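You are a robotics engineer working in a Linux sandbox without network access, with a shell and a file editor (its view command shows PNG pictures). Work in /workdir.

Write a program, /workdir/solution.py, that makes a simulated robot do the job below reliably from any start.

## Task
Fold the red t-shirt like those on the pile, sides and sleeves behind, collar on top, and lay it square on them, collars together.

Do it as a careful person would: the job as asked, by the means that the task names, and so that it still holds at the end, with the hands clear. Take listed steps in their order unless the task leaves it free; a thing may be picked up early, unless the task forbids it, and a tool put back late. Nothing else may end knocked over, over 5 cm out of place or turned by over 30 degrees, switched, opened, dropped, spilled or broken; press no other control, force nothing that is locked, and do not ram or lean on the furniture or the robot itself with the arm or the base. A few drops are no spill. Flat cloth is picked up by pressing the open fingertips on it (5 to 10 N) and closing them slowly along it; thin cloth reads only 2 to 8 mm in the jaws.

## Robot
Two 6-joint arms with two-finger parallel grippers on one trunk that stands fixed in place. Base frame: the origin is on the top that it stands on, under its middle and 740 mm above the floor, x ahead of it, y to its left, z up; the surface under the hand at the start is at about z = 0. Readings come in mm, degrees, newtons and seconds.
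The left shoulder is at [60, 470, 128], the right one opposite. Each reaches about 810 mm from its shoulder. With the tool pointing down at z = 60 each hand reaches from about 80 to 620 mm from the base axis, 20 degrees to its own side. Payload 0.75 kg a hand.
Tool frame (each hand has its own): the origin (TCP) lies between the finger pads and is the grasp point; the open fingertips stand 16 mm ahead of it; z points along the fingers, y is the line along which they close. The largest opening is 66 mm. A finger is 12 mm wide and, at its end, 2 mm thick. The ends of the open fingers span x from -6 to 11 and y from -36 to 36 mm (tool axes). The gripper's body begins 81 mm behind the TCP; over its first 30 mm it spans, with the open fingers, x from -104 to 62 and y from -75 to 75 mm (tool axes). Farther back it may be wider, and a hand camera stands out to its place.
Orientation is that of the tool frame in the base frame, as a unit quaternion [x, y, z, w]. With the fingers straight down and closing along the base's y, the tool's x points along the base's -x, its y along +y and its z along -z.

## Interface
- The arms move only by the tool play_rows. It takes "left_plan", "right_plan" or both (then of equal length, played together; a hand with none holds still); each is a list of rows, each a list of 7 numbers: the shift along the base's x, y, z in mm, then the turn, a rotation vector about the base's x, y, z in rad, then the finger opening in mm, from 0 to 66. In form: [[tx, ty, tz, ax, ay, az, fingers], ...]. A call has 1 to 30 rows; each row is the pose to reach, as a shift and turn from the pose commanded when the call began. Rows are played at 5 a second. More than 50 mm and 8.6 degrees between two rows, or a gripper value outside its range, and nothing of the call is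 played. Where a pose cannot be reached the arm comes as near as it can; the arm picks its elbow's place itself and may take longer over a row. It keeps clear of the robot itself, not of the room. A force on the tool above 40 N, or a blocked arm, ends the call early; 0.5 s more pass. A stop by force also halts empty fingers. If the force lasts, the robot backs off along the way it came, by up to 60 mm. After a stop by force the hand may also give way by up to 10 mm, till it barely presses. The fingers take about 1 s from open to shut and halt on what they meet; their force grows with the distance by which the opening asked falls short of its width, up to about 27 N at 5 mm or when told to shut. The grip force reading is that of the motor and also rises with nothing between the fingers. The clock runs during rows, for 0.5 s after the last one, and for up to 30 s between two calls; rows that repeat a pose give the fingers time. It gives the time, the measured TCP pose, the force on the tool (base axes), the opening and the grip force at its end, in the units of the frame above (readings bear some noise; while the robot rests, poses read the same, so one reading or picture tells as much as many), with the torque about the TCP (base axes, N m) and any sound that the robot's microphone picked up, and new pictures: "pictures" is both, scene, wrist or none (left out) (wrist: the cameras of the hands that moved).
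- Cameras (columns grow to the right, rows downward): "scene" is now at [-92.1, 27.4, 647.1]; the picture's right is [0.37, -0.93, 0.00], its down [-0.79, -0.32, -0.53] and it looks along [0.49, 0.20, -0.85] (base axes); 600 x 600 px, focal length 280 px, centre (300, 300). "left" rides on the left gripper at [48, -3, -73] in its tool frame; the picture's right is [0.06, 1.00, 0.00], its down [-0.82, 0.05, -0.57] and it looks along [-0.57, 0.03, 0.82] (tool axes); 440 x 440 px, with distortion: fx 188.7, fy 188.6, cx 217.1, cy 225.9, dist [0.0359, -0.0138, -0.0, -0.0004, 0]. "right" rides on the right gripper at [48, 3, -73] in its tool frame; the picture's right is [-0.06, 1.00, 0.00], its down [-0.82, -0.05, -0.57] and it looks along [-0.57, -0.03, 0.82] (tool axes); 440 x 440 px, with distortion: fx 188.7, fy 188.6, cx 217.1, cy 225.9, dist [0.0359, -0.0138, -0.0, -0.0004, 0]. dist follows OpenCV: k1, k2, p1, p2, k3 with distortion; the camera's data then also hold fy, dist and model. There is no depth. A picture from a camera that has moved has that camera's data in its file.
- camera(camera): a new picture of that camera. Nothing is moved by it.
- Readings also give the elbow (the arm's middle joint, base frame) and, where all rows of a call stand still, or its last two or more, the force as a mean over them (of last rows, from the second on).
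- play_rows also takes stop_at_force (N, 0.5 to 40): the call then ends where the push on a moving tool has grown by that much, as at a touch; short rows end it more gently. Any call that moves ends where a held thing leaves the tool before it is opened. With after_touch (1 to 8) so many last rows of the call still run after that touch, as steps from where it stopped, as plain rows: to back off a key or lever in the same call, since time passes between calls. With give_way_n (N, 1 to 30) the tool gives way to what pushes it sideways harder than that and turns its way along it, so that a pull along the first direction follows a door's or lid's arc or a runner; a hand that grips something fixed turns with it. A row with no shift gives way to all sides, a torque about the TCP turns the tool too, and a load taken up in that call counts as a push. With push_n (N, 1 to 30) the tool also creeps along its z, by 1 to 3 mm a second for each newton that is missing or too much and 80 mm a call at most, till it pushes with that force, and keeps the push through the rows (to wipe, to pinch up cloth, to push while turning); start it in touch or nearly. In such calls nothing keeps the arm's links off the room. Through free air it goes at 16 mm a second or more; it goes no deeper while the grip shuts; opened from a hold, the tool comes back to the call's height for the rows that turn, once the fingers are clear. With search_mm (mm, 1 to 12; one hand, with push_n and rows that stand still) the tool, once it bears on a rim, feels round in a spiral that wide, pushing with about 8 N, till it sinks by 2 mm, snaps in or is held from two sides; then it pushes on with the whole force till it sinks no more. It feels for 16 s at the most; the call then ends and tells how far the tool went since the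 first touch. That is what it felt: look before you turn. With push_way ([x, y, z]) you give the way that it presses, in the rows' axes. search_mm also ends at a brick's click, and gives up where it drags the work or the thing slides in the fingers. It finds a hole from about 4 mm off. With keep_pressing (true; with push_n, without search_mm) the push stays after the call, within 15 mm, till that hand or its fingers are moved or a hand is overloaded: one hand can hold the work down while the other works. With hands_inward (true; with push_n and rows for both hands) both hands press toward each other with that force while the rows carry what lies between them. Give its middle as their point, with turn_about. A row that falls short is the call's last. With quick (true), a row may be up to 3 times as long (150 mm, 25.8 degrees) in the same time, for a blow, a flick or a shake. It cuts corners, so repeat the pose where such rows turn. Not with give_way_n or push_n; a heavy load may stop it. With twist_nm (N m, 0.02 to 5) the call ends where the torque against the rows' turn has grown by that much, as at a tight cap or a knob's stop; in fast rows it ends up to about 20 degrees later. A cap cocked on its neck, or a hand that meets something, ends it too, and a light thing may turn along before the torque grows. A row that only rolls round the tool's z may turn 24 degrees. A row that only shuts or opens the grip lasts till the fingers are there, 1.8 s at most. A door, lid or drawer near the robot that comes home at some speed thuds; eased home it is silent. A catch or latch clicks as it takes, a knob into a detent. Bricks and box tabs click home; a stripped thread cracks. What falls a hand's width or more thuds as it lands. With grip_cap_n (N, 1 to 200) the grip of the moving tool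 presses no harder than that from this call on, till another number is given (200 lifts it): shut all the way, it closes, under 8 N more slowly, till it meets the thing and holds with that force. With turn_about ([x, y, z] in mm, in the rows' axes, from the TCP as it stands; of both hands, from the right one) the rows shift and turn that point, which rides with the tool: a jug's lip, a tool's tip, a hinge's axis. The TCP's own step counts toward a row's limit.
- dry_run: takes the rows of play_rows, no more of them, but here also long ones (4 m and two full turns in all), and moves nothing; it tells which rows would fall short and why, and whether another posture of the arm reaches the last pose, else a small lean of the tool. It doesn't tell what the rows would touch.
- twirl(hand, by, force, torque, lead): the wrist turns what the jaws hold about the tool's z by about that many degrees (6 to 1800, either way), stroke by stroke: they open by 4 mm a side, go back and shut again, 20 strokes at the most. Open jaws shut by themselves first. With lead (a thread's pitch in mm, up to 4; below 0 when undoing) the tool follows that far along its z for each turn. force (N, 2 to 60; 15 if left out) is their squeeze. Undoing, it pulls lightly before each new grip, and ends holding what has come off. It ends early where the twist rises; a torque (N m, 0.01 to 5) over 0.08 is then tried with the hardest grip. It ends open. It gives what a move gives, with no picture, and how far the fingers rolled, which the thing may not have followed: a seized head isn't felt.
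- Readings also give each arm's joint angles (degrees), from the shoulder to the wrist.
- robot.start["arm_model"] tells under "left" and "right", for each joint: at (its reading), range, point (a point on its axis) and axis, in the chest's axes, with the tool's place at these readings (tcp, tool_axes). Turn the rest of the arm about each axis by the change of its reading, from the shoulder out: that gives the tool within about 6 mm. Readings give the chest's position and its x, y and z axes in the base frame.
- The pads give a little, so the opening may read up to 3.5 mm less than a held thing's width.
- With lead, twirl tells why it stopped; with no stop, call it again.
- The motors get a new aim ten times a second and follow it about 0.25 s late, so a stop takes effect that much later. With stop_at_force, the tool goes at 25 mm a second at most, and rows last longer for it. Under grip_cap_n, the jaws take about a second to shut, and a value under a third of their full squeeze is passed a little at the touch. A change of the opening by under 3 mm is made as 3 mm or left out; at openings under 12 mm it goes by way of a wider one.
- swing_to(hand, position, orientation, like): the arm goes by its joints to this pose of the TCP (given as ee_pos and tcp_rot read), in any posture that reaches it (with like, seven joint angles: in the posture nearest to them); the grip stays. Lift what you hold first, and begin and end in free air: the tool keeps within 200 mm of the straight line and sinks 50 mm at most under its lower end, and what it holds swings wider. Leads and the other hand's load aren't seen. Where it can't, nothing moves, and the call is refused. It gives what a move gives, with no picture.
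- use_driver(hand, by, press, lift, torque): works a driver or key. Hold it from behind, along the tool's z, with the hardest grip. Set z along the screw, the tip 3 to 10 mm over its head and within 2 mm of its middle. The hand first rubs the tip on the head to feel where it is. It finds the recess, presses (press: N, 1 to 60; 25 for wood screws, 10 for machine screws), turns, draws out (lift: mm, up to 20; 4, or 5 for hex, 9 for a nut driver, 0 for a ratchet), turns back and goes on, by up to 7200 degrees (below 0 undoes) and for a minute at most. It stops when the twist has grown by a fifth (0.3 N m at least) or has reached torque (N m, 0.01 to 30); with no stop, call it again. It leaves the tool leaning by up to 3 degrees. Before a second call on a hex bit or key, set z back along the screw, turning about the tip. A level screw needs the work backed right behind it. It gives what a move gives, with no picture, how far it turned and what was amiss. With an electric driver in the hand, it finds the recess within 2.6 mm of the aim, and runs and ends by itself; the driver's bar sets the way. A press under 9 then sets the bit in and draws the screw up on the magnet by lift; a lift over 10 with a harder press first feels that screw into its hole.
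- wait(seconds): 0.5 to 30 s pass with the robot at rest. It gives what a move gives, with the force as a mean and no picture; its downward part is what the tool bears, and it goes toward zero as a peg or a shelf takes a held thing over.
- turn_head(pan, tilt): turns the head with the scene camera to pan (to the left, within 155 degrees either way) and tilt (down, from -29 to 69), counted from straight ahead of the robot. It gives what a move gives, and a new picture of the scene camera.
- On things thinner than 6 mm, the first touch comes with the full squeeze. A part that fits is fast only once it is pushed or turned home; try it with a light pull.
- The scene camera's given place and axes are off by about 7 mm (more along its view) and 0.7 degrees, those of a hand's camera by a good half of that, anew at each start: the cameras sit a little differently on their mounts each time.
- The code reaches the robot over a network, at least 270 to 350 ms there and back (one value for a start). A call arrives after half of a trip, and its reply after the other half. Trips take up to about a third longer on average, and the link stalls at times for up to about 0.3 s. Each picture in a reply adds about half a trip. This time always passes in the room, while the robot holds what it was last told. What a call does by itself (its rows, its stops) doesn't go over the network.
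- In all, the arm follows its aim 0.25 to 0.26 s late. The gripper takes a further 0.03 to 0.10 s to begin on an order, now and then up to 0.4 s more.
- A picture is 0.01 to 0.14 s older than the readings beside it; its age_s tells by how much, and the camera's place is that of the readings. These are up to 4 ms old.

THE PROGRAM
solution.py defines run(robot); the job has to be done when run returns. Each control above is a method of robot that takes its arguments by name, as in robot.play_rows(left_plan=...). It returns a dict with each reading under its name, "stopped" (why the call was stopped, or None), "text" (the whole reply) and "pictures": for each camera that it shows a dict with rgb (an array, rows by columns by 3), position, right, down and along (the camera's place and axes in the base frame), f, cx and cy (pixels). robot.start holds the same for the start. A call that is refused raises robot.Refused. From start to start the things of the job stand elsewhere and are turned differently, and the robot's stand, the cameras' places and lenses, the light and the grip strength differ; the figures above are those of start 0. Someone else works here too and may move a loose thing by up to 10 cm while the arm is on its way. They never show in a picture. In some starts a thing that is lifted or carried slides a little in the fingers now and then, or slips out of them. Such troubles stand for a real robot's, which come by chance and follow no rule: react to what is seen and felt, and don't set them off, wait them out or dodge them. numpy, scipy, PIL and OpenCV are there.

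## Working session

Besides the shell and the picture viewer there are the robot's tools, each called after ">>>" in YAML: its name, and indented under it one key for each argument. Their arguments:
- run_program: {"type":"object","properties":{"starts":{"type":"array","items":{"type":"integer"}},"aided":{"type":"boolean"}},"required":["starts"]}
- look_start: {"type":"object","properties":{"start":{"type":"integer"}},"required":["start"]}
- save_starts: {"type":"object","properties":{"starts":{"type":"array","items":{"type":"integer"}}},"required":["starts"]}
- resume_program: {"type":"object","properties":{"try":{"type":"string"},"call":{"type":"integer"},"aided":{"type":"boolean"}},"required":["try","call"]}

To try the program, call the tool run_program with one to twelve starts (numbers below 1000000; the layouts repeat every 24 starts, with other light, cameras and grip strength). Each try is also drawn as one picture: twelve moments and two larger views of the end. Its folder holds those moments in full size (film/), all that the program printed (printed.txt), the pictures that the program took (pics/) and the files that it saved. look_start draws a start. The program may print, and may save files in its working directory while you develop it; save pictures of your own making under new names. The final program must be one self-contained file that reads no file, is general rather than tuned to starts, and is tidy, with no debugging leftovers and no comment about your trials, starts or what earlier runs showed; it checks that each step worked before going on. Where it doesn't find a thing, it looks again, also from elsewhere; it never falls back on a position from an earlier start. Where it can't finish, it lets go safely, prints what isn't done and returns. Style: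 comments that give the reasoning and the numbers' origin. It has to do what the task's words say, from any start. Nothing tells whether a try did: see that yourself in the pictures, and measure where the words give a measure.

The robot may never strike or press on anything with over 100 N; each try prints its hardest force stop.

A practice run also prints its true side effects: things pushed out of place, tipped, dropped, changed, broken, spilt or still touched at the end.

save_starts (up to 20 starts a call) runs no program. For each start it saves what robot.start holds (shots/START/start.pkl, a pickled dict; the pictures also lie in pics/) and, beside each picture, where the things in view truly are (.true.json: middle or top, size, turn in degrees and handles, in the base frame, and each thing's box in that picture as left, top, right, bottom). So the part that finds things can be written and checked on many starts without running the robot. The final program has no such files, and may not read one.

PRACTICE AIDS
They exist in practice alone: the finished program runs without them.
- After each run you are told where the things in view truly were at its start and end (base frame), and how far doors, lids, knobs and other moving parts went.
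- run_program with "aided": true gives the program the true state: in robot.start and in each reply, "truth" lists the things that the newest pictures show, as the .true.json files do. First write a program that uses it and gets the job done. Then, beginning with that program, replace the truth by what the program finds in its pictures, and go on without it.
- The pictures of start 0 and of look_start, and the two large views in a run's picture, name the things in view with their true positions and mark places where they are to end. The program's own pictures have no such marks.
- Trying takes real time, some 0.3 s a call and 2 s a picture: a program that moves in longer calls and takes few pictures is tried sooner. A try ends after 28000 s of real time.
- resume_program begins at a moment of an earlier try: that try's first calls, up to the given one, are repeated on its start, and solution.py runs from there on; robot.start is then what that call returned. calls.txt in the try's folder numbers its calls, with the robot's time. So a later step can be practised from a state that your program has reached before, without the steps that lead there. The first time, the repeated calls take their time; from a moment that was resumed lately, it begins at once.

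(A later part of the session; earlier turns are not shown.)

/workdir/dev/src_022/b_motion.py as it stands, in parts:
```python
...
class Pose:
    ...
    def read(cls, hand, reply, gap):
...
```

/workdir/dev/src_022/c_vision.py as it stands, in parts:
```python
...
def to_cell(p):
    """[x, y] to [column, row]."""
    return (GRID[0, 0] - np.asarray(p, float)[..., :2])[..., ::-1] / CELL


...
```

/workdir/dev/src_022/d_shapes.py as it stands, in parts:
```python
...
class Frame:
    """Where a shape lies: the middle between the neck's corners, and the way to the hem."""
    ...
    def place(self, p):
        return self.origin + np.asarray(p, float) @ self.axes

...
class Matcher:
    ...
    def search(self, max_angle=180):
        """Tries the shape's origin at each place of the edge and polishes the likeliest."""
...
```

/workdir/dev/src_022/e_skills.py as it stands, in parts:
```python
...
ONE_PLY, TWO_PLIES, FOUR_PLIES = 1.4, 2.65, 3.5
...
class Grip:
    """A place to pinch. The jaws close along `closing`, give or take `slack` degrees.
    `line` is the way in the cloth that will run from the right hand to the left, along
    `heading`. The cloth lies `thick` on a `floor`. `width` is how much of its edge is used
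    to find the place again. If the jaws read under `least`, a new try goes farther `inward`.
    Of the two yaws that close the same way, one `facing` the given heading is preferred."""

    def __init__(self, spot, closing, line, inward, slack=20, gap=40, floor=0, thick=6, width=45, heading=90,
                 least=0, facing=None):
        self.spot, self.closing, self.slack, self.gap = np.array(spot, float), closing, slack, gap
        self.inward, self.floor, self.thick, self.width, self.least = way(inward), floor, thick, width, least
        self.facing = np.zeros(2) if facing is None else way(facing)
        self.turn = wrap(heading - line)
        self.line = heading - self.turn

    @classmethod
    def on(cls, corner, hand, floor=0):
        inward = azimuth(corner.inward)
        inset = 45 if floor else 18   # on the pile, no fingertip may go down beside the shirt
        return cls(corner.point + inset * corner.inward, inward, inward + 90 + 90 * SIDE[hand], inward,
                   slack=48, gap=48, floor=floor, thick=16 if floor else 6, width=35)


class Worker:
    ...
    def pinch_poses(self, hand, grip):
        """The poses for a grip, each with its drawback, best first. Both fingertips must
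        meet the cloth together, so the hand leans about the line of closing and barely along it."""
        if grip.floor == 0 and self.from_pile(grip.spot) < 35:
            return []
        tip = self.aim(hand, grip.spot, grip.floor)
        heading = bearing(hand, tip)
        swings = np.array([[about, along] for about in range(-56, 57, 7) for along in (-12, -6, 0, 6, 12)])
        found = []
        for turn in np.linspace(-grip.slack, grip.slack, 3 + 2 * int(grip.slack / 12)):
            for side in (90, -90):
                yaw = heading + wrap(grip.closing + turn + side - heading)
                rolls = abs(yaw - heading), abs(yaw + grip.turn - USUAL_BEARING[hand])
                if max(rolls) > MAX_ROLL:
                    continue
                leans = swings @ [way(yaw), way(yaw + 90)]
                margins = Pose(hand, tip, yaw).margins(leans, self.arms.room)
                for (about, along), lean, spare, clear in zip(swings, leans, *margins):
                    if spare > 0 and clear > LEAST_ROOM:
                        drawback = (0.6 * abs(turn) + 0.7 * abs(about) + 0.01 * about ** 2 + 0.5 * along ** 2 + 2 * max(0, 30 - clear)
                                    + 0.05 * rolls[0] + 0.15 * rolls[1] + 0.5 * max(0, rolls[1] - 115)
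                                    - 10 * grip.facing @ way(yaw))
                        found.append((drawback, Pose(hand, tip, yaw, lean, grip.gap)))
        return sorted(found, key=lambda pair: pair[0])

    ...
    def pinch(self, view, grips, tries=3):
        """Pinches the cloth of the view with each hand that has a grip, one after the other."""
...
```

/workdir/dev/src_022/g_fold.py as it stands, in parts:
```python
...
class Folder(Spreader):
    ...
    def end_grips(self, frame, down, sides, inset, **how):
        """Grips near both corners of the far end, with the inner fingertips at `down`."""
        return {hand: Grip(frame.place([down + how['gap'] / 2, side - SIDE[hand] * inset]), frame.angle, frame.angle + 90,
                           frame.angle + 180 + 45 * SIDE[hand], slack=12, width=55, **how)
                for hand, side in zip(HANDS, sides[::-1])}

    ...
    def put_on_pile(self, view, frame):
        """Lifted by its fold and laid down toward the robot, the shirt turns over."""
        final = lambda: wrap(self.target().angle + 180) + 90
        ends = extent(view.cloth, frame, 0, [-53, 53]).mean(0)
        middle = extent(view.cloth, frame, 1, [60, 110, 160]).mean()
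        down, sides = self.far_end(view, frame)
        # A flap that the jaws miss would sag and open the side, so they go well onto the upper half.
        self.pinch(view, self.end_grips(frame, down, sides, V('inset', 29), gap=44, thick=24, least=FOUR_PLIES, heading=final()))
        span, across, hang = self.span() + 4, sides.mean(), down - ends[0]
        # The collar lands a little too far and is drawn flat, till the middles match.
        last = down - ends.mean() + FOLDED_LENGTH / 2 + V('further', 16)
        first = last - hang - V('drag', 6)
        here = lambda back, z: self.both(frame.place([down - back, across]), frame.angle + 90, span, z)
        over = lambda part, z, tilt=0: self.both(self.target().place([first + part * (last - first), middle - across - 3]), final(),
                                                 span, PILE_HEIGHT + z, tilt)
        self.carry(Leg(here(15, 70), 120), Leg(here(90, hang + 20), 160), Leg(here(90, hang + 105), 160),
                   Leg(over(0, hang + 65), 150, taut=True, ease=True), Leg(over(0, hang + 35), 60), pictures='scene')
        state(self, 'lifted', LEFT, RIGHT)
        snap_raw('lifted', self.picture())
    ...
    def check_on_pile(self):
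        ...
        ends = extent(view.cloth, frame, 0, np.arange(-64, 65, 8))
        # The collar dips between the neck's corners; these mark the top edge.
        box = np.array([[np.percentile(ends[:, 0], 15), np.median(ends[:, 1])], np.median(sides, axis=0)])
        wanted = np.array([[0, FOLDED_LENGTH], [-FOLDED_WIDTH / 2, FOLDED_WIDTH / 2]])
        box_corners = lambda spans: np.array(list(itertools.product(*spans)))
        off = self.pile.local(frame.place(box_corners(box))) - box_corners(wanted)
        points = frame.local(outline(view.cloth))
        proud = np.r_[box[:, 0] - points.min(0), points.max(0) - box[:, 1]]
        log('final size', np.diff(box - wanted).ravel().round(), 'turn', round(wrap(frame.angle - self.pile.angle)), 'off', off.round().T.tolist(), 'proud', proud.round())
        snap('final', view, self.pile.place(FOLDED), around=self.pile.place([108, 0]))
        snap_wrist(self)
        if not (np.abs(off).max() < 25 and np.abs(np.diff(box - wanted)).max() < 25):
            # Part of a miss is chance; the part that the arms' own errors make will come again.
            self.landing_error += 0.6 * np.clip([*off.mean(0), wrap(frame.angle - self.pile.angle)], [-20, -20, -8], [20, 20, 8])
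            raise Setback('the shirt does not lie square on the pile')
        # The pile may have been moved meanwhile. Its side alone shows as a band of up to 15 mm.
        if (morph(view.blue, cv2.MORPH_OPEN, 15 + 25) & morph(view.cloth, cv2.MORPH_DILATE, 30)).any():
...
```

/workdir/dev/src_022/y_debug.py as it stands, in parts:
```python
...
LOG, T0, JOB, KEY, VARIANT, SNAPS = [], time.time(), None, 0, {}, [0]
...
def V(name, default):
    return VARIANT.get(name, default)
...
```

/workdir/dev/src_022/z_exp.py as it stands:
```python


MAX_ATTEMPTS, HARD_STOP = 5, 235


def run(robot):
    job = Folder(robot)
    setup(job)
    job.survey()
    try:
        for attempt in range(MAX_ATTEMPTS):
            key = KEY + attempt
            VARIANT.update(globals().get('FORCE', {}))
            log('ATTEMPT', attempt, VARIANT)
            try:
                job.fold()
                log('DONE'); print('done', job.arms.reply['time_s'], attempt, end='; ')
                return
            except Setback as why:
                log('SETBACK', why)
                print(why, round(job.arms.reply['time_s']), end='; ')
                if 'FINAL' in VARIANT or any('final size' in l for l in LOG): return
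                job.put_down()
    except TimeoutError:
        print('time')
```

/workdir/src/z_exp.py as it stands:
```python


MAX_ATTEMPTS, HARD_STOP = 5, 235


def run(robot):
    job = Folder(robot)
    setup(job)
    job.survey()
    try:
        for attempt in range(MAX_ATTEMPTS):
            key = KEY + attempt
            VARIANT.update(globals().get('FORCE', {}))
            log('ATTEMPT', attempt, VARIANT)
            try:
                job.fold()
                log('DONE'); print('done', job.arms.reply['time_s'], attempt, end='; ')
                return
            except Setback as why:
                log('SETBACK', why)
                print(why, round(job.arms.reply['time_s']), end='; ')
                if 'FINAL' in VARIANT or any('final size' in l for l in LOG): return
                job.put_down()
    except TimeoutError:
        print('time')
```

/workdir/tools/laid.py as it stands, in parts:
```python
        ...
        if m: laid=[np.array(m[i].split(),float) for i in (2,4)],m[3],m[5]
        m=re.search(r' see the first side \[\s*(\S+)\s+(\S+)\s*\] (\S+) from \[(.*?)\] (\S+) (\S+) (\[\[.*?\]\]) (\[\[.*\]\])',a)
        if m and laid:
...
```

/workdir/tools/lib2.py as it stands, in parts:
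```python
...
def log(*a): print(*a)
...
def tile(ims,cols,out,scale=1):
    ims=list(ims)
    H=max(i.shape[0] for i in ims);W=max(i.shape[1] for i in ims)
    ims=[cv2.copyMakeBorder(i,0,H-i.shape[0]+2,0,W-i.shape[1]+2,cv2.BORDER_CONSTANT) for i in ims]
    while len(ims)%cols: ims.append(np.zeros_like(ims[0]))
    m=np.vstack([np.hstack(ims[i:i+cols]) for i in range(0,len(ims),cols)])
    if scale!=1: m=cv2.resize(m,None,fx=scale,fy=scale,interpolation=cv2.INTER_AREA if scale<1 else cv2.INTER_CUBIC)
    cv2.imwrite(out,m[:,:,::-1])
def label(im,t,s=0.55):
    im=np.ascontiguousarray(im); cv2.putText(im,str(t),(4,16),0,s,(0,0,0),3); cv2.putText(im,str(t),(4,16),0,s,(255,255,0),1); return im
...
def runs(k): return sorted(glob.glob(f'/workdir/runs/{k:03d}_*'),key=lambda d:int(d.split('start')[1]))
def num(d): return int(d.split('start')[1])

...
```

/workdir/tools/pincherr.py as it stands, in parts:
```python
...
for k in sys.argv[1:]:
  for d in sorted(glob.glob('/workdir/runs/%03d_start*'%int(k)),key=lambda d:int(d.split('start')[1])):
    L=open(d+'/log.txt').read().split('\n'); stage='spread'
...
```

```bash
cd /workdir; cat > /tmp/m.py <<'E'
exec(open('/workdir/tools/lib2.py').read())
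import re
ims=[]
for k,ss in ((22,'28,32,37,47,26'),(16,'29,35,41')):
  for d in runs(k):
    if str(num(d)) not in ss.split(','): continue
    L=open(d+'/log.txt').read()
    fs=sorted(glob.glob(d+'/snap_*.jpg'))
    i=[n for n,f in enumerate(fs) if 'half_fold' in f][0]
    m=re.findall(r'see the half fold \[\s*(\S+)\s+(\S+)\s*\] (\S+)',L)[0]
    fr=Frame([float(m[0]),float(m[1])],float(m[2])); c=fr.place([108,0])
    for f in ([f for f in fs[:i] if 'second_side' in f][-1],fs[i]):
        im=cv2.imread(f)[:,:,::-1].copy(); o=to_cell([600,540]); u=to_cell(c)-o
        M=cv2.getRotationMatrix2D((float(u[0]),float(u[1])),-float(m[2]),2.0); M[:,2]+=np.array([125,250])-u
        ims.append(label(cv2.warpAffine(im,M,(250,400),flags=cv2.INTER_CUBIC),'%d/%d'%(k,num(d))))
tile(ims,8,'/workdir/out/a.png')
E
python3 /tmp/m.py
```

```text
(no output)
```

View /workdir/out/a.png

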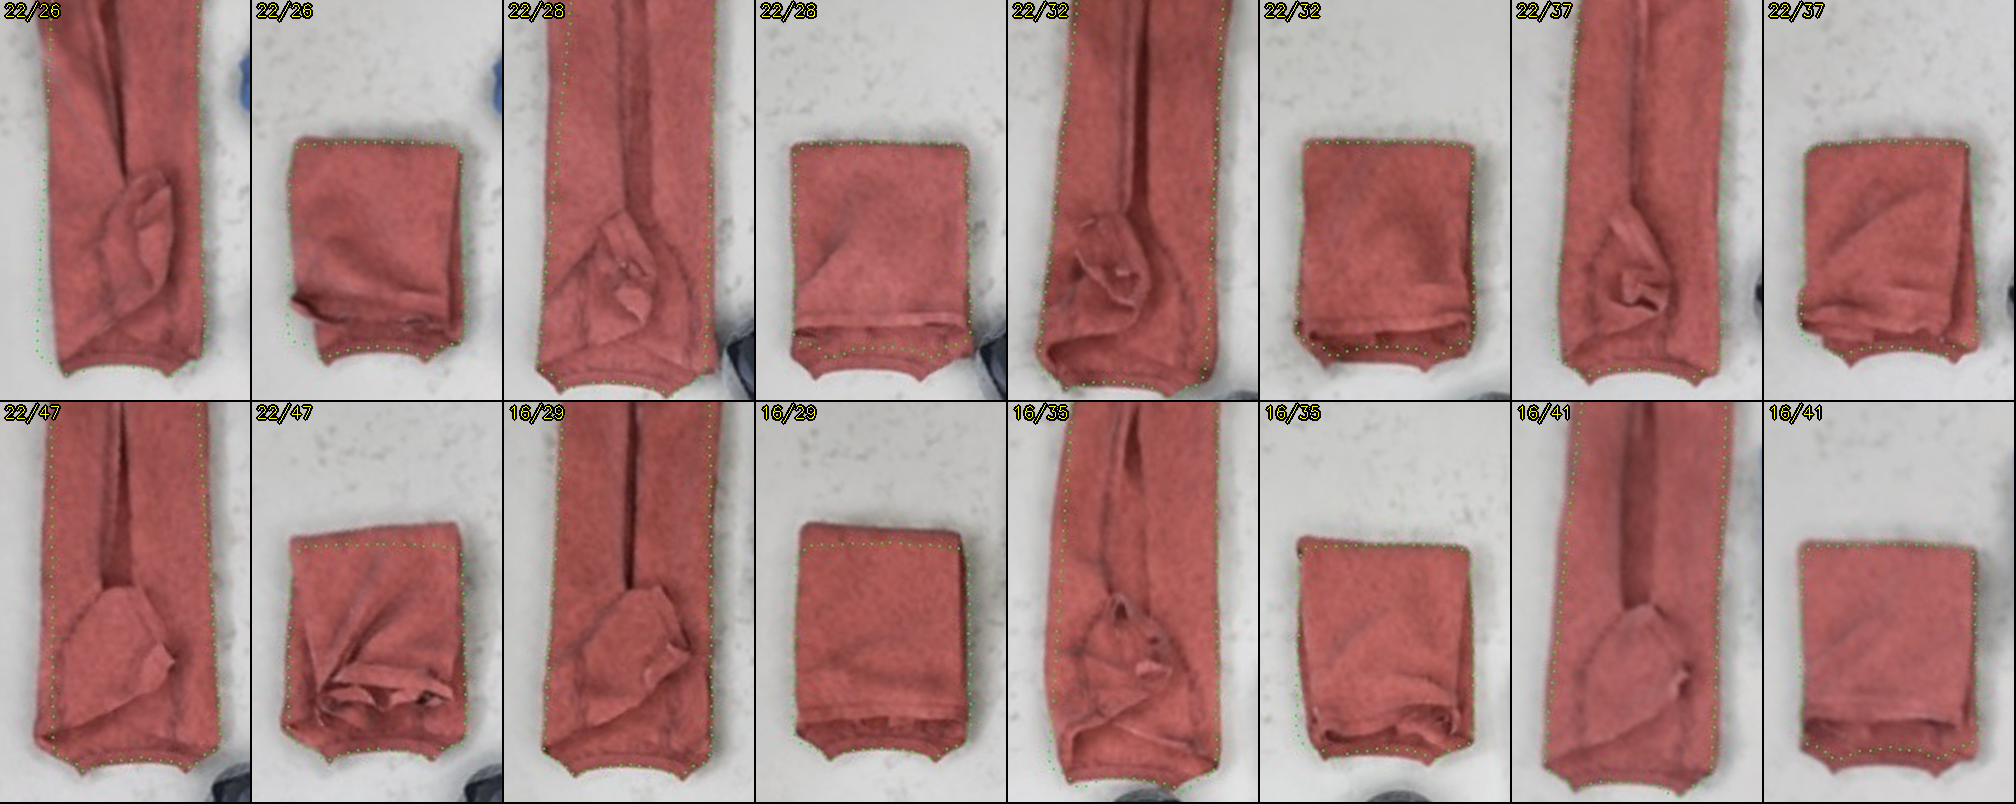

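```bash
cd /workdir; cat > tools/scissor.py <<'E'
# usage: scissor.py RUN ... : the pinches on the half fold against the outcome
import re,sys,glob,numpy as np,math
def way(a): return np.array([math.cos(math.radians(a)),math.sin(math.radians(a))])
nums=lambda s:[float(x) for x in re.findall(r'-?\d+\.?\d*',s)]
rows=[]
for run in sys.argv[1:]:
  for d in sorted(glob.glob('/workdir/runs/%03d_start*'%int(run)),key=lambda d:int(d.split('start')[1])):
    cur=None
    for l in open(d+'/log.txt'):
        if 'ATTEMPT' in l: var=l[l.find('{'):].strip()
        if 'see the half fold' in l:
            v=nums(l[l.find('fold'):]); cur=dict(o=np.array(v[:2]),a=v[2],n=0); ext=np.array(eval(re.search(r'(\[\[.*?\]\]) (\[\[.*\]\])',l)[1],{'nan':np.nan})); cur['w']=ext[1,0]-ext[0,0]
        if not cur: continue
        m=re.search(r'pinch (left|right) \[(.*?)\] closing (\S+) yaw (\S+) \[(.*?)\]',l)
        if m: cur[m[1][0]+'spot']=np.array(nums(m[2])); cur[m[1][0]+'lean']=np.array(nums(m[5])); cur[m[1][0]+'yaw']=float(m[4]); cur['n']+=1
        m=re.search(r'pinched real \d+ ([lr]) \[(.*?)\] F\[(.*?)\] w(.*?)/(\S+)',l)
        if m: cur[m[1]+'w']=float(m[4])-0.6*(float(m[5])<12); cur[m[1]+'p']=np.array(nums(m[2]))
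        m=re.search(r'lifted.* l \[(.*?)\].*w(.*?)/.* r \[(.*?)\].*w(.*?)/',l)
        if m: cur['dz']=nums(m[1])[2]-nums(m[3])[2]
        if 'final size' in l:
            v=nums(l[l.find('size'):]); ax=way(cur['a']); ay=way(cur['a']+90)
            e=lambda h:(cur[h+'p'][:2]-cur[h+'spot'])@ax
            print(run,d.split('start')[1].rjust(3),'n',cur['n'],'w %.1f %.1f'%(cur['lw'],cur['rw']),'z %2d %2d'%(cur['lp'][2],cur['rp'][2]),'e %3d %3d'%(e('l'),e('r')),'lean along %3d %3d about %3d %3d'%(cur['llean']@ax,cur['rlean']@ax,cur['llean']@ay,cur['rlean']@ay),'yaw %4d %4d'%(cur['lyaw']-cur['a'],cur['ryaw']-cur['a']),'dz %2d'%cur['dz'],'| half',int(cur['w']),'gain %3d turn %3d'%(178+v[1]-cur['w'],v[2]),'proud L %d R %d'%(v[-3],v[-1]),var[:60] if int(run)>22 else '')
            if abs(v[0])<60: rows.append([cur['lw'],cur['rw'],cur['lp'][2],cur['rp'][2],e('l'),e('r'),cur['dz'],cur['llean']@ay,178+v[1]-cur['w'],v[2],v[-3]-v[-1]])
            cur=None
R=np.array(rows); print('lw rw lz rz le re dz labout'); print(np.corrcoef(R.T)[-3:,:-3].round(2))
E
python3 tools/scissor.py 015 016 017 022
```

```text
015   3 n 2 w 5.2 5.0 z 12 12 e   3   2 lean along   0   0 about -21  27 yaw  -90   90 dz -4 | half 166 gain   7 turn   5 proud L 1 R 7 
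015   6 n 2 w 3.0 4.1 z 11  5 e   1  -2 lean along   0   0 about -21  35 yaw  -90   90 dz  5 | half 157 gain  18 turn   5 proud L 11 R 3 
015   8 n 2 w 3.6 5.5 z 13 10 e   0   0 lean along   0   0 about -27  27 yaw  -90   90 dz  3 | half 160 gain  29 turn  -1 proud L 2 R 2 
015  12 n 2 w 6.7 5.5 z 13 10 e   5   4 lean along   0   0 about -34  21 yaw  -90   90 dz -3 | half 163 gain  15 turn   0 proud L 4 R 2 
015  15 n 2 w 6.4 4.8 z 12  4 e  -1   0 lean along   0   1 about -35   6 yaw  -90   78 dz  0 | half 165 gain  11 turn   0 proud L 2 R 10 
015  16 n 2 w 5.0 5.3 z  7  5 e   5  -1 lean along   0   0 about   0  21 yaw   78   90 dz -6 | half 165 gain  -2 turn   3 proud L 2 R 13 
015  19 n 2 w 7.0 2.2 z  8  0 e   0  -2 lean along   0   0 about   0  28 yaw   90   90 dz -12 | half 170 gain  19 turn  -5 proud L 9 R 1 
015  22 n 2 w 3.9 5.8 z  5 16 e   3   0 lean along   0   0 about   0  27 yaw   78   90 dz -1 | half 158 gain  12 turn   7 proud L 5 R 11 
015  25 n 2 w 6.5 5.4 z 13  5 e   5   1 lean along   0   0 about -14  34 yaw  -90   90 dz -2 | half 176 gain  -3 turn  -6 proud L 13 R 5 
016  24 n 2 w 5.9 6.2 z  0 11 e   1   0 lean along  -2   0 about -13  13 yaw   78   90 dz  5 | half 156 gain  25 turn   2 proud L 2 R 9 
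016  29 n 2 w 5.2 4.3 z  3 10 e   0   0 lean along   0   0 about -20  13 yaw   90   90 dz -1 | half 172 gain   7 turn   2 proud L 2 R 8 
016  31 n 2 w 6.0 6.0 z 14 14 e   0   0 lean along   0   0 about -28  28 yaw  -90   90 dz -18 | half 174 gain  12 turn   7 proud L 4 R 6 
016  33 n 2 w 5.2 5.7 z 10 13 e   2   0 lean along   0   0 about   0  28 yaw   78   90 dz -2 | half 163 gain   3 turn   7 proud L 1 R 12 
016  34 n 2 w 6.5 3.4 z  8 10 e   4   0 lean along   0   0 about   0  27 yaw   78   90 dz -6 | half 167 gain  17 turn   6 proud L 3 R 10 
016  35 n 2 w 4.6 5.1 z 14 13 e   1   0 lean along   0   0 about -21  28 yaw  -90   90 dz -4 | half 171 gain   9 turn   0 proud L 2 R 5 
016  38 n 2 w 5.6 4.9 z 15  0 e   5   4 lean along   0   0 about -35   0 yaw  -90  -78 dz  1 | half 150 gain  26 turn  -5 proud L 14 R 6 
016  41 n 2 w 6.0 4.3 z 10 11 e   1   1 lean along   0   0 about -21  13 yaw   90   90 dz -3 | half 171 gain  12 turn   6 proud L 3 R 7 
016  42 n 2 w 6.6 4.4 z 16 10 e   6   6 lean along   0  -1 about -27   6 yaw  -90  -78 dz -3 | half 164 gain   6 turn   0 proud L 7 R 13 
016  44 n 2 w 6.2 6.7 z  8  5 e   4  -2 lean along   0   0 about  -7  21 yaw   90   90 dz -8 | half 170 gain  20 turn   2 proud L 3 R 8 
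017  27 n 2 w 3.4 4.2 z 12 13 e   6   0 lean along  -6   0 about -27  14 yaw   78   90 dz -8 | half 172 gain  40 turn   3 proud L 21 R 2 
017  30 n 2 w 1.9 3.8 z 12  4 e   2   0 lean along   0   0 about -34  14 yaw  -90   90 dz  1 | half 164 gain  43 turn   5 proud L 4 R 6 
017  32 n 2 w 2.1 6.6 z 13  5 e   5  -1 lean along   0  -1 about -20   6 yaw  -90  -78 dz -3 | half 181 gain  44 turn -11 proud L 20 R 5 
017  36 n 2 w 4.9 4.7 z 10  9 e   2   0 lean along   0   0 about -28  28 yaw  -90   90 dz  1 | half 156 gain  21 turn  -2 proud L 3 R 7 
017  37 n 2 w 2.8 5.6 z  1  8 e   2   1 lean along   0   0 about  -7  21 yaw   90   90 dz -3 | half 176 gain  31 turn  -3 proud L 19 R 4 
017  43 n 2 w 5.7 3.0 z  8  6 e   0  -6 lean along   0   0 about  -6  21 yaw   90   90 dz -2 | half 166 gain  26 turn  -1 proud L 5 R 1 
017  45 n 2 w 3.8 5.2 z 12 17 e   0   0 lean along   0   6 about -35  27 yaw  -90   78 dz  4 | half 156 gain  25 turn   2 proud L 2 R 8 
017  62 n 3 w 5.9 2.4 z 14 -2 e   4   9 lean along   0  -1 about -27   6 yaw  -90  -78 dz  0 | half 186 gain  -5 turn   0 proud L 2 R 3 
017  65 n 2 w 4.8 5.8 z 10 10 e   0  -3 lean along   0   0 about -21  13 yaw   90   90 dz -5 | half 181 gain  10 turn   2 proud L 2 R 8 
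022  26 n 2 w 4.5 4.5 z 15 10 e   3   4 lean along   0   5 about -41  14 yaw  -90   90 dz -1 | half 167 gain  30 turn  -2 proud L 14 R 1 
022  27 n 4 w 5.6 6.0 z 12 12 e   3   3 lean along -13   0 about -39  14 yaw   78   90 dz -6 | half 163 gain  -9 turn   2 proud L 1 R 4 
022  28 n 2 w 4.5 4.8 z 13  7 e   0   0 lean along   0   0 about -34  21 yaw  -90   90 dz -4 | half 173 gain  43 turn   1 proud L 8 R 8 
022  32 n 2 w 5.1 5.0 z 15 12 e   6  -2 lean along   0   0 about -27  34 yaw  -90   90 dz -3 | half 176 gain  29 turn   4 proud L 2 R 7 
022  37 n 2 w 3.8 6.4 z  3 10 e   0  -2 lean along   0   0 about -13  28 yaw   90   90 dz -10 | half 173 gain  52 turn  -7 proud L 11 R 9 
022  39 n 2 w 8.6 5.6 z 12  6 e  -5   0 lean along   0   0 about -34  21 yaw  -90   90 dz -2 | half 159 gain  11 turn  -2 proud L 5 R 11 
022  43 n 2 w 5.5 6.2 z  9  7 e   0  -6 lean along   0   0 about -20  27 yaw   90   90 dz -18 | half 154 gain  14 turn   0 proud L 2 R 8 
022  46 n 2 w 3.9 6.2 z  7 17 e  -2   4 lean along   0   0 about -28  35 yaw  -90   90 dz -3 | half 153 gain  17 turn   7 proud L 1 R 10 
022  47 n 2 w 4.0 6.6 z 12  7 e   1   0 lean along   0   0 about -27  35 yaw  -90   90 dz  0 | half 181 gain  26 turn  -4 proud L 12 R 3 
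022  59 n 2 w 5.0 6.5 z 15 15 e   0   3 lean along   0   0 about -28  35 yaw  -90   90 dz -10 | half 169 gain  -2 turn  -3 proud L 3 R 8 
lw rw lz rz le re dz labout
[[-0.57  0.04 -0.16 -0.04 -0.03 -0.31  0.11 -0.09]
 [ 0.05 -0.14 -0.05  0.43 -0.02  0.03 -0.01  0.03]
 [-0.39 -0.13  0.1  -0.3   0.25  0.03  0.04 -0.07]]
```

```bash
cd /workdir; python3 - <<'E'
import re
p='src/e_skills.py'; s=open(p).read()
s=s.replace("""    Of the two yaws that close the same way, one `facing` the given heading is preferred.\"\"\"
""","""    Of the two yaws that close the same way, one `facing` the given heading is preferred.
    With `scoop` the fingers swing back against `closing` by so many degrees.\"\"\"
""")
s=s.replace("least=0, facing=None):","least=0, facing=None, scoop=0):")
s=s.replace("""        self.facing = np.zeros(2) if facing is None else way(facing)
""","""        self.facing = np.zeros(2) if facing is None else way(facing)
        self.lean = -scoop * way(closing)
""")
s=s.replace("leans = swings @ [way(yaw), way(yaw + 90)]","leans = grip.lean + swings @ [way(yaw), way(yaw + 90)]")
open(p,'w').write(s)
p='src/g_fold.py'; s=open(p).read()
s=s.replace("""        self.pinch(view, self.end_grips(frame, down, sides, V('inset', 29), gap=44, thick=24, least=FOUR_PLIES, heading=final()))""",
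"""        self.pinch(view, self.end_grips(frame, down, sides, V('inset', 21), gap=44, thick=24, least=FOUR_PLIES, heading=final(),
                                        scoop=V('scoop', 11)))""")
s=s.replace("V('further', 16)","V('further', 12)")
open(p,'w').write(s)
p='src/z_exp.py'; s=open(p).read()
s=s.replace("            VARIANT.update(globals()","            VARIANT.update(scoop=[9, 16][key % 2], inset=[15, 22][key // 2 % 2])\n            VARIANT.update(globals()")
s=s.replace("5, 235","5, 225")
open(p,'w').write(s)
E
tools/build.sh z_exp.py; cat tools/mockall.py | head -40; time python3 tools/mockall.py 2>&1 | tail -30
```

```text
built
import subprocess,os,json,glob,sys
from concurrent.futures import ThreadPoolExecutor
W={13:520,20:520,2:570,4:570,9:570,12:570,16:570,0:670,3:670,11:670,17:670,21:670}
def truth_of(n):
    T={}
    for m in [k for k in map(int,os.listdir('/workdir/shots')) if k%24==n%24]:
        for g in glob.glob(f'/workdir/shots/{m}/pics/*.true.json'):
            for t in json.load(open(g))['things']: T[t['name']]=t
    return T
def one(n):
    t=truth_of(n).get('folded blue t-shirt') or truth_of(n).get('folded green t-shirt')
    if not t:
        import re,math
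        for f in sorted(glob.glob('/workdir/runs/01*_start%d/log.txt'%n)):
            m=re.search(r'pile \[\s*(\S+)\s+(\S+)\s*\] (\S+)',open(f).read())
            if m: x,y,a=map(float,m.groups()); t=dict(centre=[round(x+108*math.cos(math.radians(a))),round(y+108*math.sin(math.radians(a)))],yaw=a+90)
    if not t: return '== %d none'%n
    a=(t['yaw']+180)%180-90
    o=subprocess.run(['python3','/workdir/tools/mock.py',str(W.get(n,620)),str(t['centre'][0]),str(t['centre'][1]),str(a)],capture_output=True,text=True,env=dict(os.environ,SLOT=str(n),OMP_NUM_THREADS='1'))
    L=[l[:170] for l in o.stdout.split('\n') if any(k in l for k in ('!!','leans','no poses','SETBACK in'))or 'SETBACK' in l and 'chest' not in l]
    return '== %d %s %s %s\n'%(n,W.get(n,620),t['centre'][:2],a)+'\n'.join(L)+o.stderr[-400:]
for r in ThreadPoolExecutor(2).map(one,[int(a) for a in sys.argv[1:]] or range(24)): print(r,flush=True)
== 14 620 [185.0, -183.0] 23.0
114.5 #43 leans [(75, [2.0, -31.0]), (75, [-7.0, 12.0])] 27
138.1 #52 leans [array([ 12., -28.]), array([32., 13.])] 35
== 15 620 [213.0, -150.0] 9.0
114.9 #43 leans [(75, [-1.0, -32.0]), (75, [-6.0, 14.0])] 34
138.3 #52 leans [array([ 5., -8.]), array([33., 17.])] 33
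== 16 570 [107.0, -203.0] -28.0
111.9 #43 leans [(67, [-18.0, -36.0]), (55, [9.0, -1.0])] 26
135.9 #52 leans [array([  3., -13.]), array([35., -9.])] 25
== 17 670 [243.0, -93.0] -23.0
114.5 #43 leans [(67, [19.0, -20.0]), (67, [29.0, 13.0])] 23
138.5 #52 leans [array([ 22., -22.]), array([37., -3.])] 25
== 18 620 [138.0, -198.0] 22.0
112.1 #43 leans [(75, [-1.0, -29.0]), (75, [-8.0, 15.0])] 31
135.7 #52 leans [array([ -1., -17.]), array([32., 12.])] 25
== 19 620 [56, -186] -18.0
113.1 #43 leans [(-81, [30.0, -25.0]), (87, [15.0, 30.0])] 27
136.3 #52 leans [array([-13.,  -1.]), array([36., -3.])] 35
== 20 520 [6, -222] -18.0
111.3 #43 leans [(67, [-15.0, -33.0]), (55, [6.0, 3.0])] 23
135.5 #52 leans [array([-31.,  -6.]), array([ 33., -11.])] 53
== 21 670 [208.0, -114.0] 2.0
115.3 #43 leans [(67, [17.0, -23.0]), (67, [29.0, 13.0])] 25
138.9 #52 leans [array([12.,  1.]), array([35., 17.])] 27
== 22 620 [92, -166] -2.0
112.1 #43 leans [(75, [-1.0, -29.0]), (75, [-8.0, 15.0])] 31
135.7 #52 leans [array([-6., -5.]), array([36., 15.])] 25
== 23 620 [104.0, -200.0] 21.0
112.1 #43 leans [(75, [-1.0, -29.0]), (75, [-8.0, 15.0])] 31
135.7 #52 leans [array([-10., -16.]), array([33., 13.])] 37
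real	2m3.395s
user	3m49.416s
sys	0m10.664s
```

>>> run_program:
  starts: [73,75,78,80,83,84,85,86,88,89,91,93]
  aided: true

```text
start 73: the program ran to its end; ended at 232 s after 60 calls; force stops 0; side effects: child tee is still touched; picture: runs/023_start73/film.png
truly, at the start (base frame, mm): red t-shirt middle [90.0, 149.0, 32.0], its own corners (two of the hem, then the upper outer ends) [[44.0, 151.0, 2.0], [90.0, 135.0, 1.0], [141.0, 72.0, 1.0], [78.0, 257.0, 4.0]], the middle of its top edge [140.0, 176.0, 2.0], 21% lying open; softener bottle middle [550.0, -560.0, 125.0], turned -98.0 degrees; laundry soap middle [560.0, -450.0, 18.0], turned -78.0 degrees; plastic bowl middle [490.0, 600.0, 48.0], turned -90.0 degrees; folded blue t-shirt middle [118.0, -197.0, 31.0], turned -79.0 degrees; folded green t-shirt middle [120.0, -199.0, 10.0], turned -82.0 degrees
truly, at the end (base frame, mm): red t-shirt middle [284.0, 240.0, 29.0], its own corners (two of the hem, then the upper outer ends) [[318.0, 200.0, 17.0], [262.0, 35.0, 12.0], [319.0, 111.0, 1.0], [273.0, 494.0, 128.0]], the middle of its top edge [300.0, 276.0, 2.0], 39% lying open; plastic bowl middle [490.0, 600.0, 48.0], turned -90.0 degrees; folded blue t-shirt middle [118.0, -197.0, 31.0], turned -79.0 degrees; folded green t-shirt middle [120.0, -199.0, 10.0], turned -82.0 degrees
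the collar did not come to lie open 121; time

start 75: the program ran to its end; ended at 179 s after 55 calls; force stops 0; side effects: none; picture: runs/023_start75/film.png
truly, at the start (base frame, mm): red t-shirt middle [169.0, 197.0, 32.0], its own corners (two of the hem, then the upper outer ends) [[124.0, 209.0, 2.0], [165.0, 183.0, 1.0], [200.0, 110.0, 1.0], [182.0, 305.0, 4.0]], the middle of its top edge [224.0, 212.0, 2.0], 21% lying open; softener bottle middle [600.0, -510.0, 125.0], turned -98.0 degrees; laundry soap middle [610.0, -400.0, 18.0], turned -78.0 degrees; folded blue t-shirt middle [182.0, -163.0, 31.0], turned -92.0 degrees; folded green t-shirt middle [180.0, -174.0, 10.0], turned -95.0 degrees; plastic bowl middle [540.0, 650.0, 48.0], turned -90.0 degrees
truly, at the end (base frame, mm): red t-shirt middle [165.0, -153.0, 54.0], its own corners (two of the hem, then the upper outer ends) [[235.0, -79.0, 44.0], [239.0, -213.0, 43.0], [250.0, -120.0, 52.0], [212.0, -170.0, 48.0]], the middle of its top edge [292.0, -136.0, 43.0], 31% lying open; folded blue t-shirt middle [182.0, -163.0, 31.0], turned -92.0 degrees; folded green t-shirt middle [180.0, -174.0, 10.0], turned -95.0 degrees; plastic bowl middle [540.0, 650.0, 48.0], turned -90.0 degrees; softener bottle middle [600.0, -510.0, 125.0], turned -98.0 degrees; laundry soap middle [610.0, -400.0, 18.0], turned -78.0 degrees
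done 177.5 0;

start 78: the program ran to its end; ended at 184 s after 58 calls; force stops 0; side effects: none; picture: runs/023_start78/film.png
truly, at the start (base frame, mm): red t-shirt middle [129.0, 221.0, 32.0], its own corners (two of the hem, then the upper outer ends) [[85.0, 237.0, 2.0], [124.0, 208.0, 1.0], [154.0, 133.0, 1.0], [149.0, 328.0, 4.0]], the middle of its top edge [185.0, 233.0, 2.0], 21% lying open; softener bottle middle [550.0, -510.0, 125.0], turned -98.0 degrees; laundry soap middle [560.0, -400.0, 18.0], turned -78.0 degrees; plastic bowl middle [490.0, 650.0, 48.0], turned -90.0 degrees; folded blue t-shirt middle [215.0, -131.0, 31.0], turned -76.0 degrees; folded green t-shirt middle [217.0, -133.0, 10.0], turned -78.0 degrees
truly, at the end (base frame, mm): red t-shirt middle [181.0, -130.0, 56.0], its own corners (two of the hem, then the upper outer ends) [[222.0, -39.0, 48.0], [229.0, -147.0, 56.0], [244.0, -57.0, 51.0], [223.0, -103.0, 48.0]], the middle of its top edge [294.0, -62.0, 43.0], 29% lying open; plastic bowl middle [490.0, 650.0, 48.0], turned -90.0 degrees; folded blue t-shirt middle [215.0, -131.0, 31.0], turned -76.0 degrees; folded green t-shirt middle [217.0, -133.0, 10.0], turned -78.0 degrees; softener bottle middle [550.0, -510.0, 125.0], turned -98.0 degrees; laundry soap middle [560.0, -400.0, 18.0], turned -78.0 degrees
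the shirt does not lie square on the pile 183;

start 80: the program ran to its end; ended at 202 s after 65 calls; force stops 0; side effects: none; picture: runs/023_start80/film.png
truly, at the start (base frame, mm): red t-shirt middle [74.0, 167.0, 32.0], its own corners (two of the hem, then the upper outer ends) [[28.0, 173.0, 2.0], [72.0, 153.0, 1.0], [117.0, 86.0, 1.0], [71.0, 276.0, 4.0]], the middle of its top edge [126.0, 190.0, 2.0], 21% lying open; softener bottle middle [550.0, -460.0, 125.0], turned -98.0 degrees; laundry soap middle [560.0, -350.0, 18.0], turned -78.0 degrees; folded blue t-shirt middle [134.0, -191.0, 31.0], turned -71.0 degrees; folded green t-shirt middle [137.0, -197.0, 10.0], turned -73.0 degrees; plastic bowl middle [490.0, 700.0, 48.0], turned -90.0 degrees
truly, at the end (base frame, mm): red t-shirt middle [134.0, -190.0, 55.0], its own corners (two of the hem, then the upper outer ends) [[173.0, -126.0, 47.0], [226.0, -215.0, 49.0], [188.0, -127.0, 54.0], [180.0, -192.0, 49.0]], the middle of its top edge [247.0, -147.0, 28.0], 31% lying open; folded blue t-shirt middle [134.0, -191.0, 31.0], turned -71.0 degrees; folded green t-shirt middle [137.0, -197.0, 10.0], turned -73.0 degrees; plastic bowl middle [490.0, 700.0, 48.0], turned -90.0 degrees; softener bottle middle [550.0, -460.0, 125.0], turned -98.0 degrees; laundry soap middle [560.0, -350.0, 18.0], turned -78.0 degrees
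done 200.6 0;

start 83: the program ran to its end; ended at 180 s after 55 calls; force stops 0; side effects: none; picture: runs/023_start83/film.png
truly, at the start (base frame, mm): red t-shirt middle [174.0, 90.0, 32.0], its own corners (two of the hem, then the upper outer ends) [[128.0, 86.0, 2.0], [176.0, 76.0, 1.0], [234.0, 20.0, 1.0], [148.0, 195.0, 4.0]], the middle of its top edge [220.0, 124.0, 2.0], 21% lying open; softener bottle middle [600.0, -510.0, 125.0], turned -98.0 degrees; laundry soap middle [610.0, -400.0, 18.0], turned -78.0 degrees; folded blue t-shirt middle [78.0, -225.0, 31.0], turned -87.0 degrees; folded green t-shirt middle [79.0, -232.0, 10.0], turned -90.0 degrees
truly, at the end (base frame, mm): red t-shirt middle [50.0, -220.0, 57.0], its own corners (two of the hem, then the upper outer ends) [[126.0, -178.0, 43.0], [144.0, -249.0, 51.0], [133.0, -173.0, 53.0], [63.0, -257.0, 56.0]], the middle of its top edge [159.0, -188.0, 43.0], 24% lying open; folded blue t-shirt middle [82.0, -227.0, 31.0], turned -91.0 degrees; folded green t-shirt middle [80.0, -234.0, 10.0], turned -92.0 degrees; plastic bowl middle [540.0, 650.0, 48.0], turned -90.0 degrees; softener bottle middle [600.0, -510.0, 125.0], turned -98.0 degrees; laundry soap middle [610.0, -400.0, 18.0], turned -78.0 degrees
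done 178.4 0;

start 84: the program ran to its end; ended at 187 s after 58 calls; force stops 0; side effects: none; picture: runs/023_start84/film.png
truly, at the start (base frame, mm): red t-shirt middle [120.0, 107.0, 32.0], its own corners (two of the hem, then the upper outer ends) [[76.0, 123.0, 2.0], [115.0, 93.0, 1.0], [143.0, 17.0, 1.0], [142.0, 213.0, 4.0]], the middle of its top edge [176.0, 117.0, 2.0], 21% lying open; softener bottle middle [500.0, -510.0, 125.0], turned -98.0 degrees; laundry soap middle [510.0, -400.0, 18.0], turned -78.0 degrees
truly, at the end (base frame, mm): red t-shirt middle [63.0, -231.0, 51.0], its own corners (two of the hem, then the upper outer ends) [[119.0, -170.0, 49.0], [139.0, -340.0, 5.0], [153.0, -201.0, 49.0], [111.0, -257.0, 47.0]], the middle of its top edge [177.0, -209.0, 30.0], 31% lying open; plastic bowl middle [440.0, 650.0, 48.0], turned -90.0 degrees; softener bottle middle [500.0, -510.0, 125.0], turned -98.0 degrees; folded blue t-shirt middle [58.0, -218.0, 31.0], turned -80.0 degrees; folded green t-shirt middle [60.0, -220.0, 10.0], turned -82.0 degrees; laundry soap middle [510.0, -400.0, 18.0], turned -78.0 degrees
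done 185.3 0;

start 85: the program ran to its end; ended at 226 s after 62 calls; force stops 0; side effects: child tee is still touched; picture: runs/023_start85/film.png
truly, at the start (base frame, mm): red t-shirt middle [56.0, 166.0, 32.0], its own corners (two of the hem, then the upper outer ends) [[15.0, 187.0, 2.0], [50.0, 154.0, 1.0], [70.0, 75.0, 1.0], [90.0, 269.0, 4.0]], the middle of its top edge [113.0, 170.0, 2.0], 21% lying open; softener bottle middle [450.0, -560.0, 125.0], turned -98.0 degrees; laundry soap middle [460.0, -450.0, 18.0], turned -78.0 degrees; plastic bowl middle [390.0, 600.0, 48.0], turned -90.0 degrees
truly, at the end (base frame, mm): red t-shirt middle [289.0, 213.0, 45.0], its own corners (two of the hem, then the upper outer ends) [[371.0, 210.0, 2.0], [234.0, 7.0, 2.0], [325.0, 77.0, 16.0], [279.0, 395.0, 208.0]], the middle of its top edge [231.0, 279.0, 10.0], 34% lying open; softener bottle middle [450.0, -560.0, 125.0], turned -98.0 degrees; plastic bowl middle [390.0, 600.0, 48.0], turned -90.0 degrees; laundry soap middle [460.0, -450.0, 18.0], turned -78.0 degrees; folded blue t-shirt middle [64.0, -201.0, 31.0], turned -109.0 degrees; folded green t-shirt middle [59.0, -206.0, 10.0], turned -112.0 degrees
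the fingers shut on nothing 54; time

start 86: the program ran to its end; ended at 215 s after 69 calls; force stops 0; side effects: none; picture: runs/023_start86/film.png
truly, at the start (base frame, mm): red t-shirt middle [110.0, 143.0, 32.0], its own corners (two of the hem, then the upper outer ends) [[65.0, 133.0, 2.0], [113.0, 129.0, 1.0], [178.0, 81.0, 1.0], [71.0, 244.0, 4.0]], the middle of its top edge [152.0, 182.0, 2.0], 21% lying open; softener bottle middle [550.0, -460.0, 125.0], turned -98.0 degrees; laundry soap middle [560.0, -350.0, 18.0], turned -78.0 degrees; folded blue t-shirt middle [185.0, -183.0, 31.0], turned -67.0 degrees; folded green t-shirt middle [187.0, -191.0, 10.0], turned -70.0 degrees; plastic bowl middle [490.0, 700.0, 48.0], turned -90.0 degrees
truly, at the end (base frame, mm): red t-shirt middle [178.0, -185.0, 54.0], its own corners (two of the hem, then the upper outer ends) [[228.0, -88.0, 45.0], [277.0, -210.0, 46.0], [232.0, -134.0, 60.0], [211.0, -134.0, 54.0]], the middle of its top edge [285.0, -132.0, 43.0], 30% lying open; folded blue t-shirt middle [185.0, -183.0, 31.0], turned -67.0 degrees; folded green t-shirt middle [187.0, -191.0, 10.0], turned -70.0 degrees; plastic bowl middle [490.0, 700.0, 48.0], turned -90.0 degrees; softener bottle middle [550.0, -460.0, 125.0], turned -98.0 degrees; laundry soap middle [560.0, -350.0, 18.0], turned -78.0 degrees
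done 214.1 0;

start 88: the program ran to its end; ended at 165 s after 55 calls; force stops 0; side effects: none; picture: runs/023_start88/film.png
truly, at the start (base frame, mm): red t-shirt middle [15.0, 179.0, 32.0], its own corners (two of the hem, then the upper outer ends) [[-31.0, 172.0, 2.0], [17.0, 165.0, 1.0], [79.0, 113.0, 1.0], [-18.0, 283.0, 4.0]], the middle of its top edge [59.0, 216.0, 2.0], 21% lying open; softener bottle middle [500.0, -510.0, 125.0], turned -98.0 degrees; laundry soap middle [510.0, -400.0, 18.0], turned -78.0 degrees; plastic bowl middle [440.0, 650.0, 48.0], turned -90.0 degrees; folded blue t-shirt middle [107.0, -203.0, 31.0], turned -118.0 degrees; folded green t-shirt middle [100.0, -205.0, 10.0], turned -121.0 degrees
truly, at the end (base frame, mm): red t-shirt middle [96.0, -179.0, 55.0], its own corners (two of the hem, then the upper outer ends) [[170.0, -171.0, 47.0], [146.0, -248.0, 45.0], [188.0, -170.0, 53.0], [135.0, -202.0, 53.0]], the middle of its top edge [216.0, -206.0, 43.0], 28% lying open; plastic bowl middle [440.0, 650.0, 48.0], turned -90.0 degrees; softener bottle middle [500.0, -510.0, 125.0], turned -98.0 degrees; folded blue t-shirt middle [107.0, -203.0, 31.0], turned -118.0 degrees; folded green t-shirt middle [100.0, -205.0, 10.0], turned -121.0 degrees; laundry soap middle [510.0, -400.0, 18.0], turned -78.0 degrees
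the shirt does not lie square on the pile 164;

start 89: the program ran to its end; ended at 168 s after 54 calls; force stops 0; side effects: none; picture: runs/023_start89/film.png
truly, at the start (base frame, mm): red t-shirt middle [243.0, 183.0, 32.0], its own corners (two of the hem, then the upper outer ends) [[199.0, 169.0, 2.0], [248.0, 169.0, 1.0], [316.0, 126.0, 1.0], [197.0, 281.0, 4.0]], the middle of its top edge [282.0, 225.0, 2.0], 21% lying open; softener bottle middle [600.0, -510.0, 125.0], turned -98.0 degrees; laundry soap middle [610.0, -400.0, 18.0], turned -78.0 degrees; folded blue t-shirt middle [243.0, -93.0, 31.0], turned -113.0 degrees; folded green t-shirt middle [237.0, -95.0, 10.0], turned -115.0 degrees
truly, at the end (base frame, mm): red t-shirt middle [227.0, -90.0, 55.0], its own corners (two of the hem, then the upper outer ends) [[308.0, -74.0, 50.0], [254.0, -171.0, 44.0], [316.0, -101.0, 46.0], [266.0, -138.0, 43.0]], the middle of its top edge [347.0, -141.0, 43.0], 31% lying open; plastic bowl middle [540.0, 650.0, 48.0], turned -90.0 degrees; folded blue t-shirt middle [242.0, -93.0, 31.0], turned -113.0 degrees; folded green t-shirt middle [237.0, -95.0, 10.0], turned -115.0 degrees; softener bottle middle [600.0, -510.0, 125.0], turned -98.0 degrees; laundry soap middle [610.0, -400.0, 18.0], turned -78.0 degrees
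something sticks out of the folded shirt 166;

start 91: the program ran to its end; ended at 171 s after 55 calls; force stops 0; side effects: none; picture: runs/023_start91/film.png
truly, at the start (base frame, mm): red t-shirt middle [81.0, 205.0, 32.0], its own corners (two of the hem, then the upper outer ends) [[37.0, 192.0, 2.0], [85.0, 191.0, 1.0], [153.0, 146.0, 1.0], [37.0, 304.0, 4.0]], the middle of its top edge [121.0, 246.0, 2.0], 21% lying open; softener bottle middle [550.0, -460.0, 125.0], turned -98.0 degrees; laundry soap middle [560.0, -350.0, 18.0], turned -78.0 degrees; plastic bowl middle [490.0, 700.0, 48.0], turned -90.0 degrees
truly, at the end (base frame, mm): red t-shirt middle [49.0, -180.0, 55.0], its own corners (two of the hem, then the upper outer ends) [[133.0, -144.0, 47.0], [112.0, -240.0, 49.0], [121.0, -199.0, 54.0], [76.0, -152.0, 58.0]], the middle of its top edge [158.0, -208.0, 43.0], 30% lying open; plastic bowl middle [490.0, 700.0, 48.0], turned -90.0 degrees; folded blue t-shirt middle [63.0, -192.0, 31.0], turned -108.0 degrees; softener bottle middle [550.0, -460.0, 125.0], turned -98.0 degrees; folded green t-shirt middle [58.0, -198.0, 10.0], turned -110.0 degrees; laundry soap middle [560.0, -350.0, 18.0], turned -78.0 degrees
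something sticks out of the folded shirt 170;

start 93: the program ran to its end; ended at 229 s after 62 calls; force stops 0; side effects: child tee is still touched; picture: runs/023_start93/film.png
truly, at the start (base frame, mm): red t-shirt middle [101.0, 155.0, 32.0], its own corners (two of the hem, then the upper outer ends) [[59.0, 173.0, 2.0], [96.0, 142.0, 1.0], [121.0, 65.0, 1.0], [128.0, 260.0, 4.0]], the middle of its top edge [158.0, 163.0, 2.0], 21% lying open; softener bottle middle [600.0, -510.0, 125.0], turned -98.0 degrees; laundry soap middle [610.0, -400.0, 18.0], turned -78.0 degrees; plastic bowl middle [540.0, 650.0, 48.0], turned -90.0 degrees; folded blue t-shirt middle [208.0, -114.0, 31.0], turned -88.0 degrees; folded green t-shirt middle [207.0, -122.0, 10.0], turned -91.0 degrees
truly, at the end (base frame, mm): red t-shirt middle [488.0, 129.0, 283.0], its own corners (two of the hem, then the upper outer ends) [[454.0, 62.0, 230.0], [513.0, -116.0, 352.0], [479.0, 51.0, 68.0], [486.0, 322.0, 398.0]], the middle of its top edge [537.0, 212.0, 215.0], 15% lying open
the second side did not come out right 105; time
```

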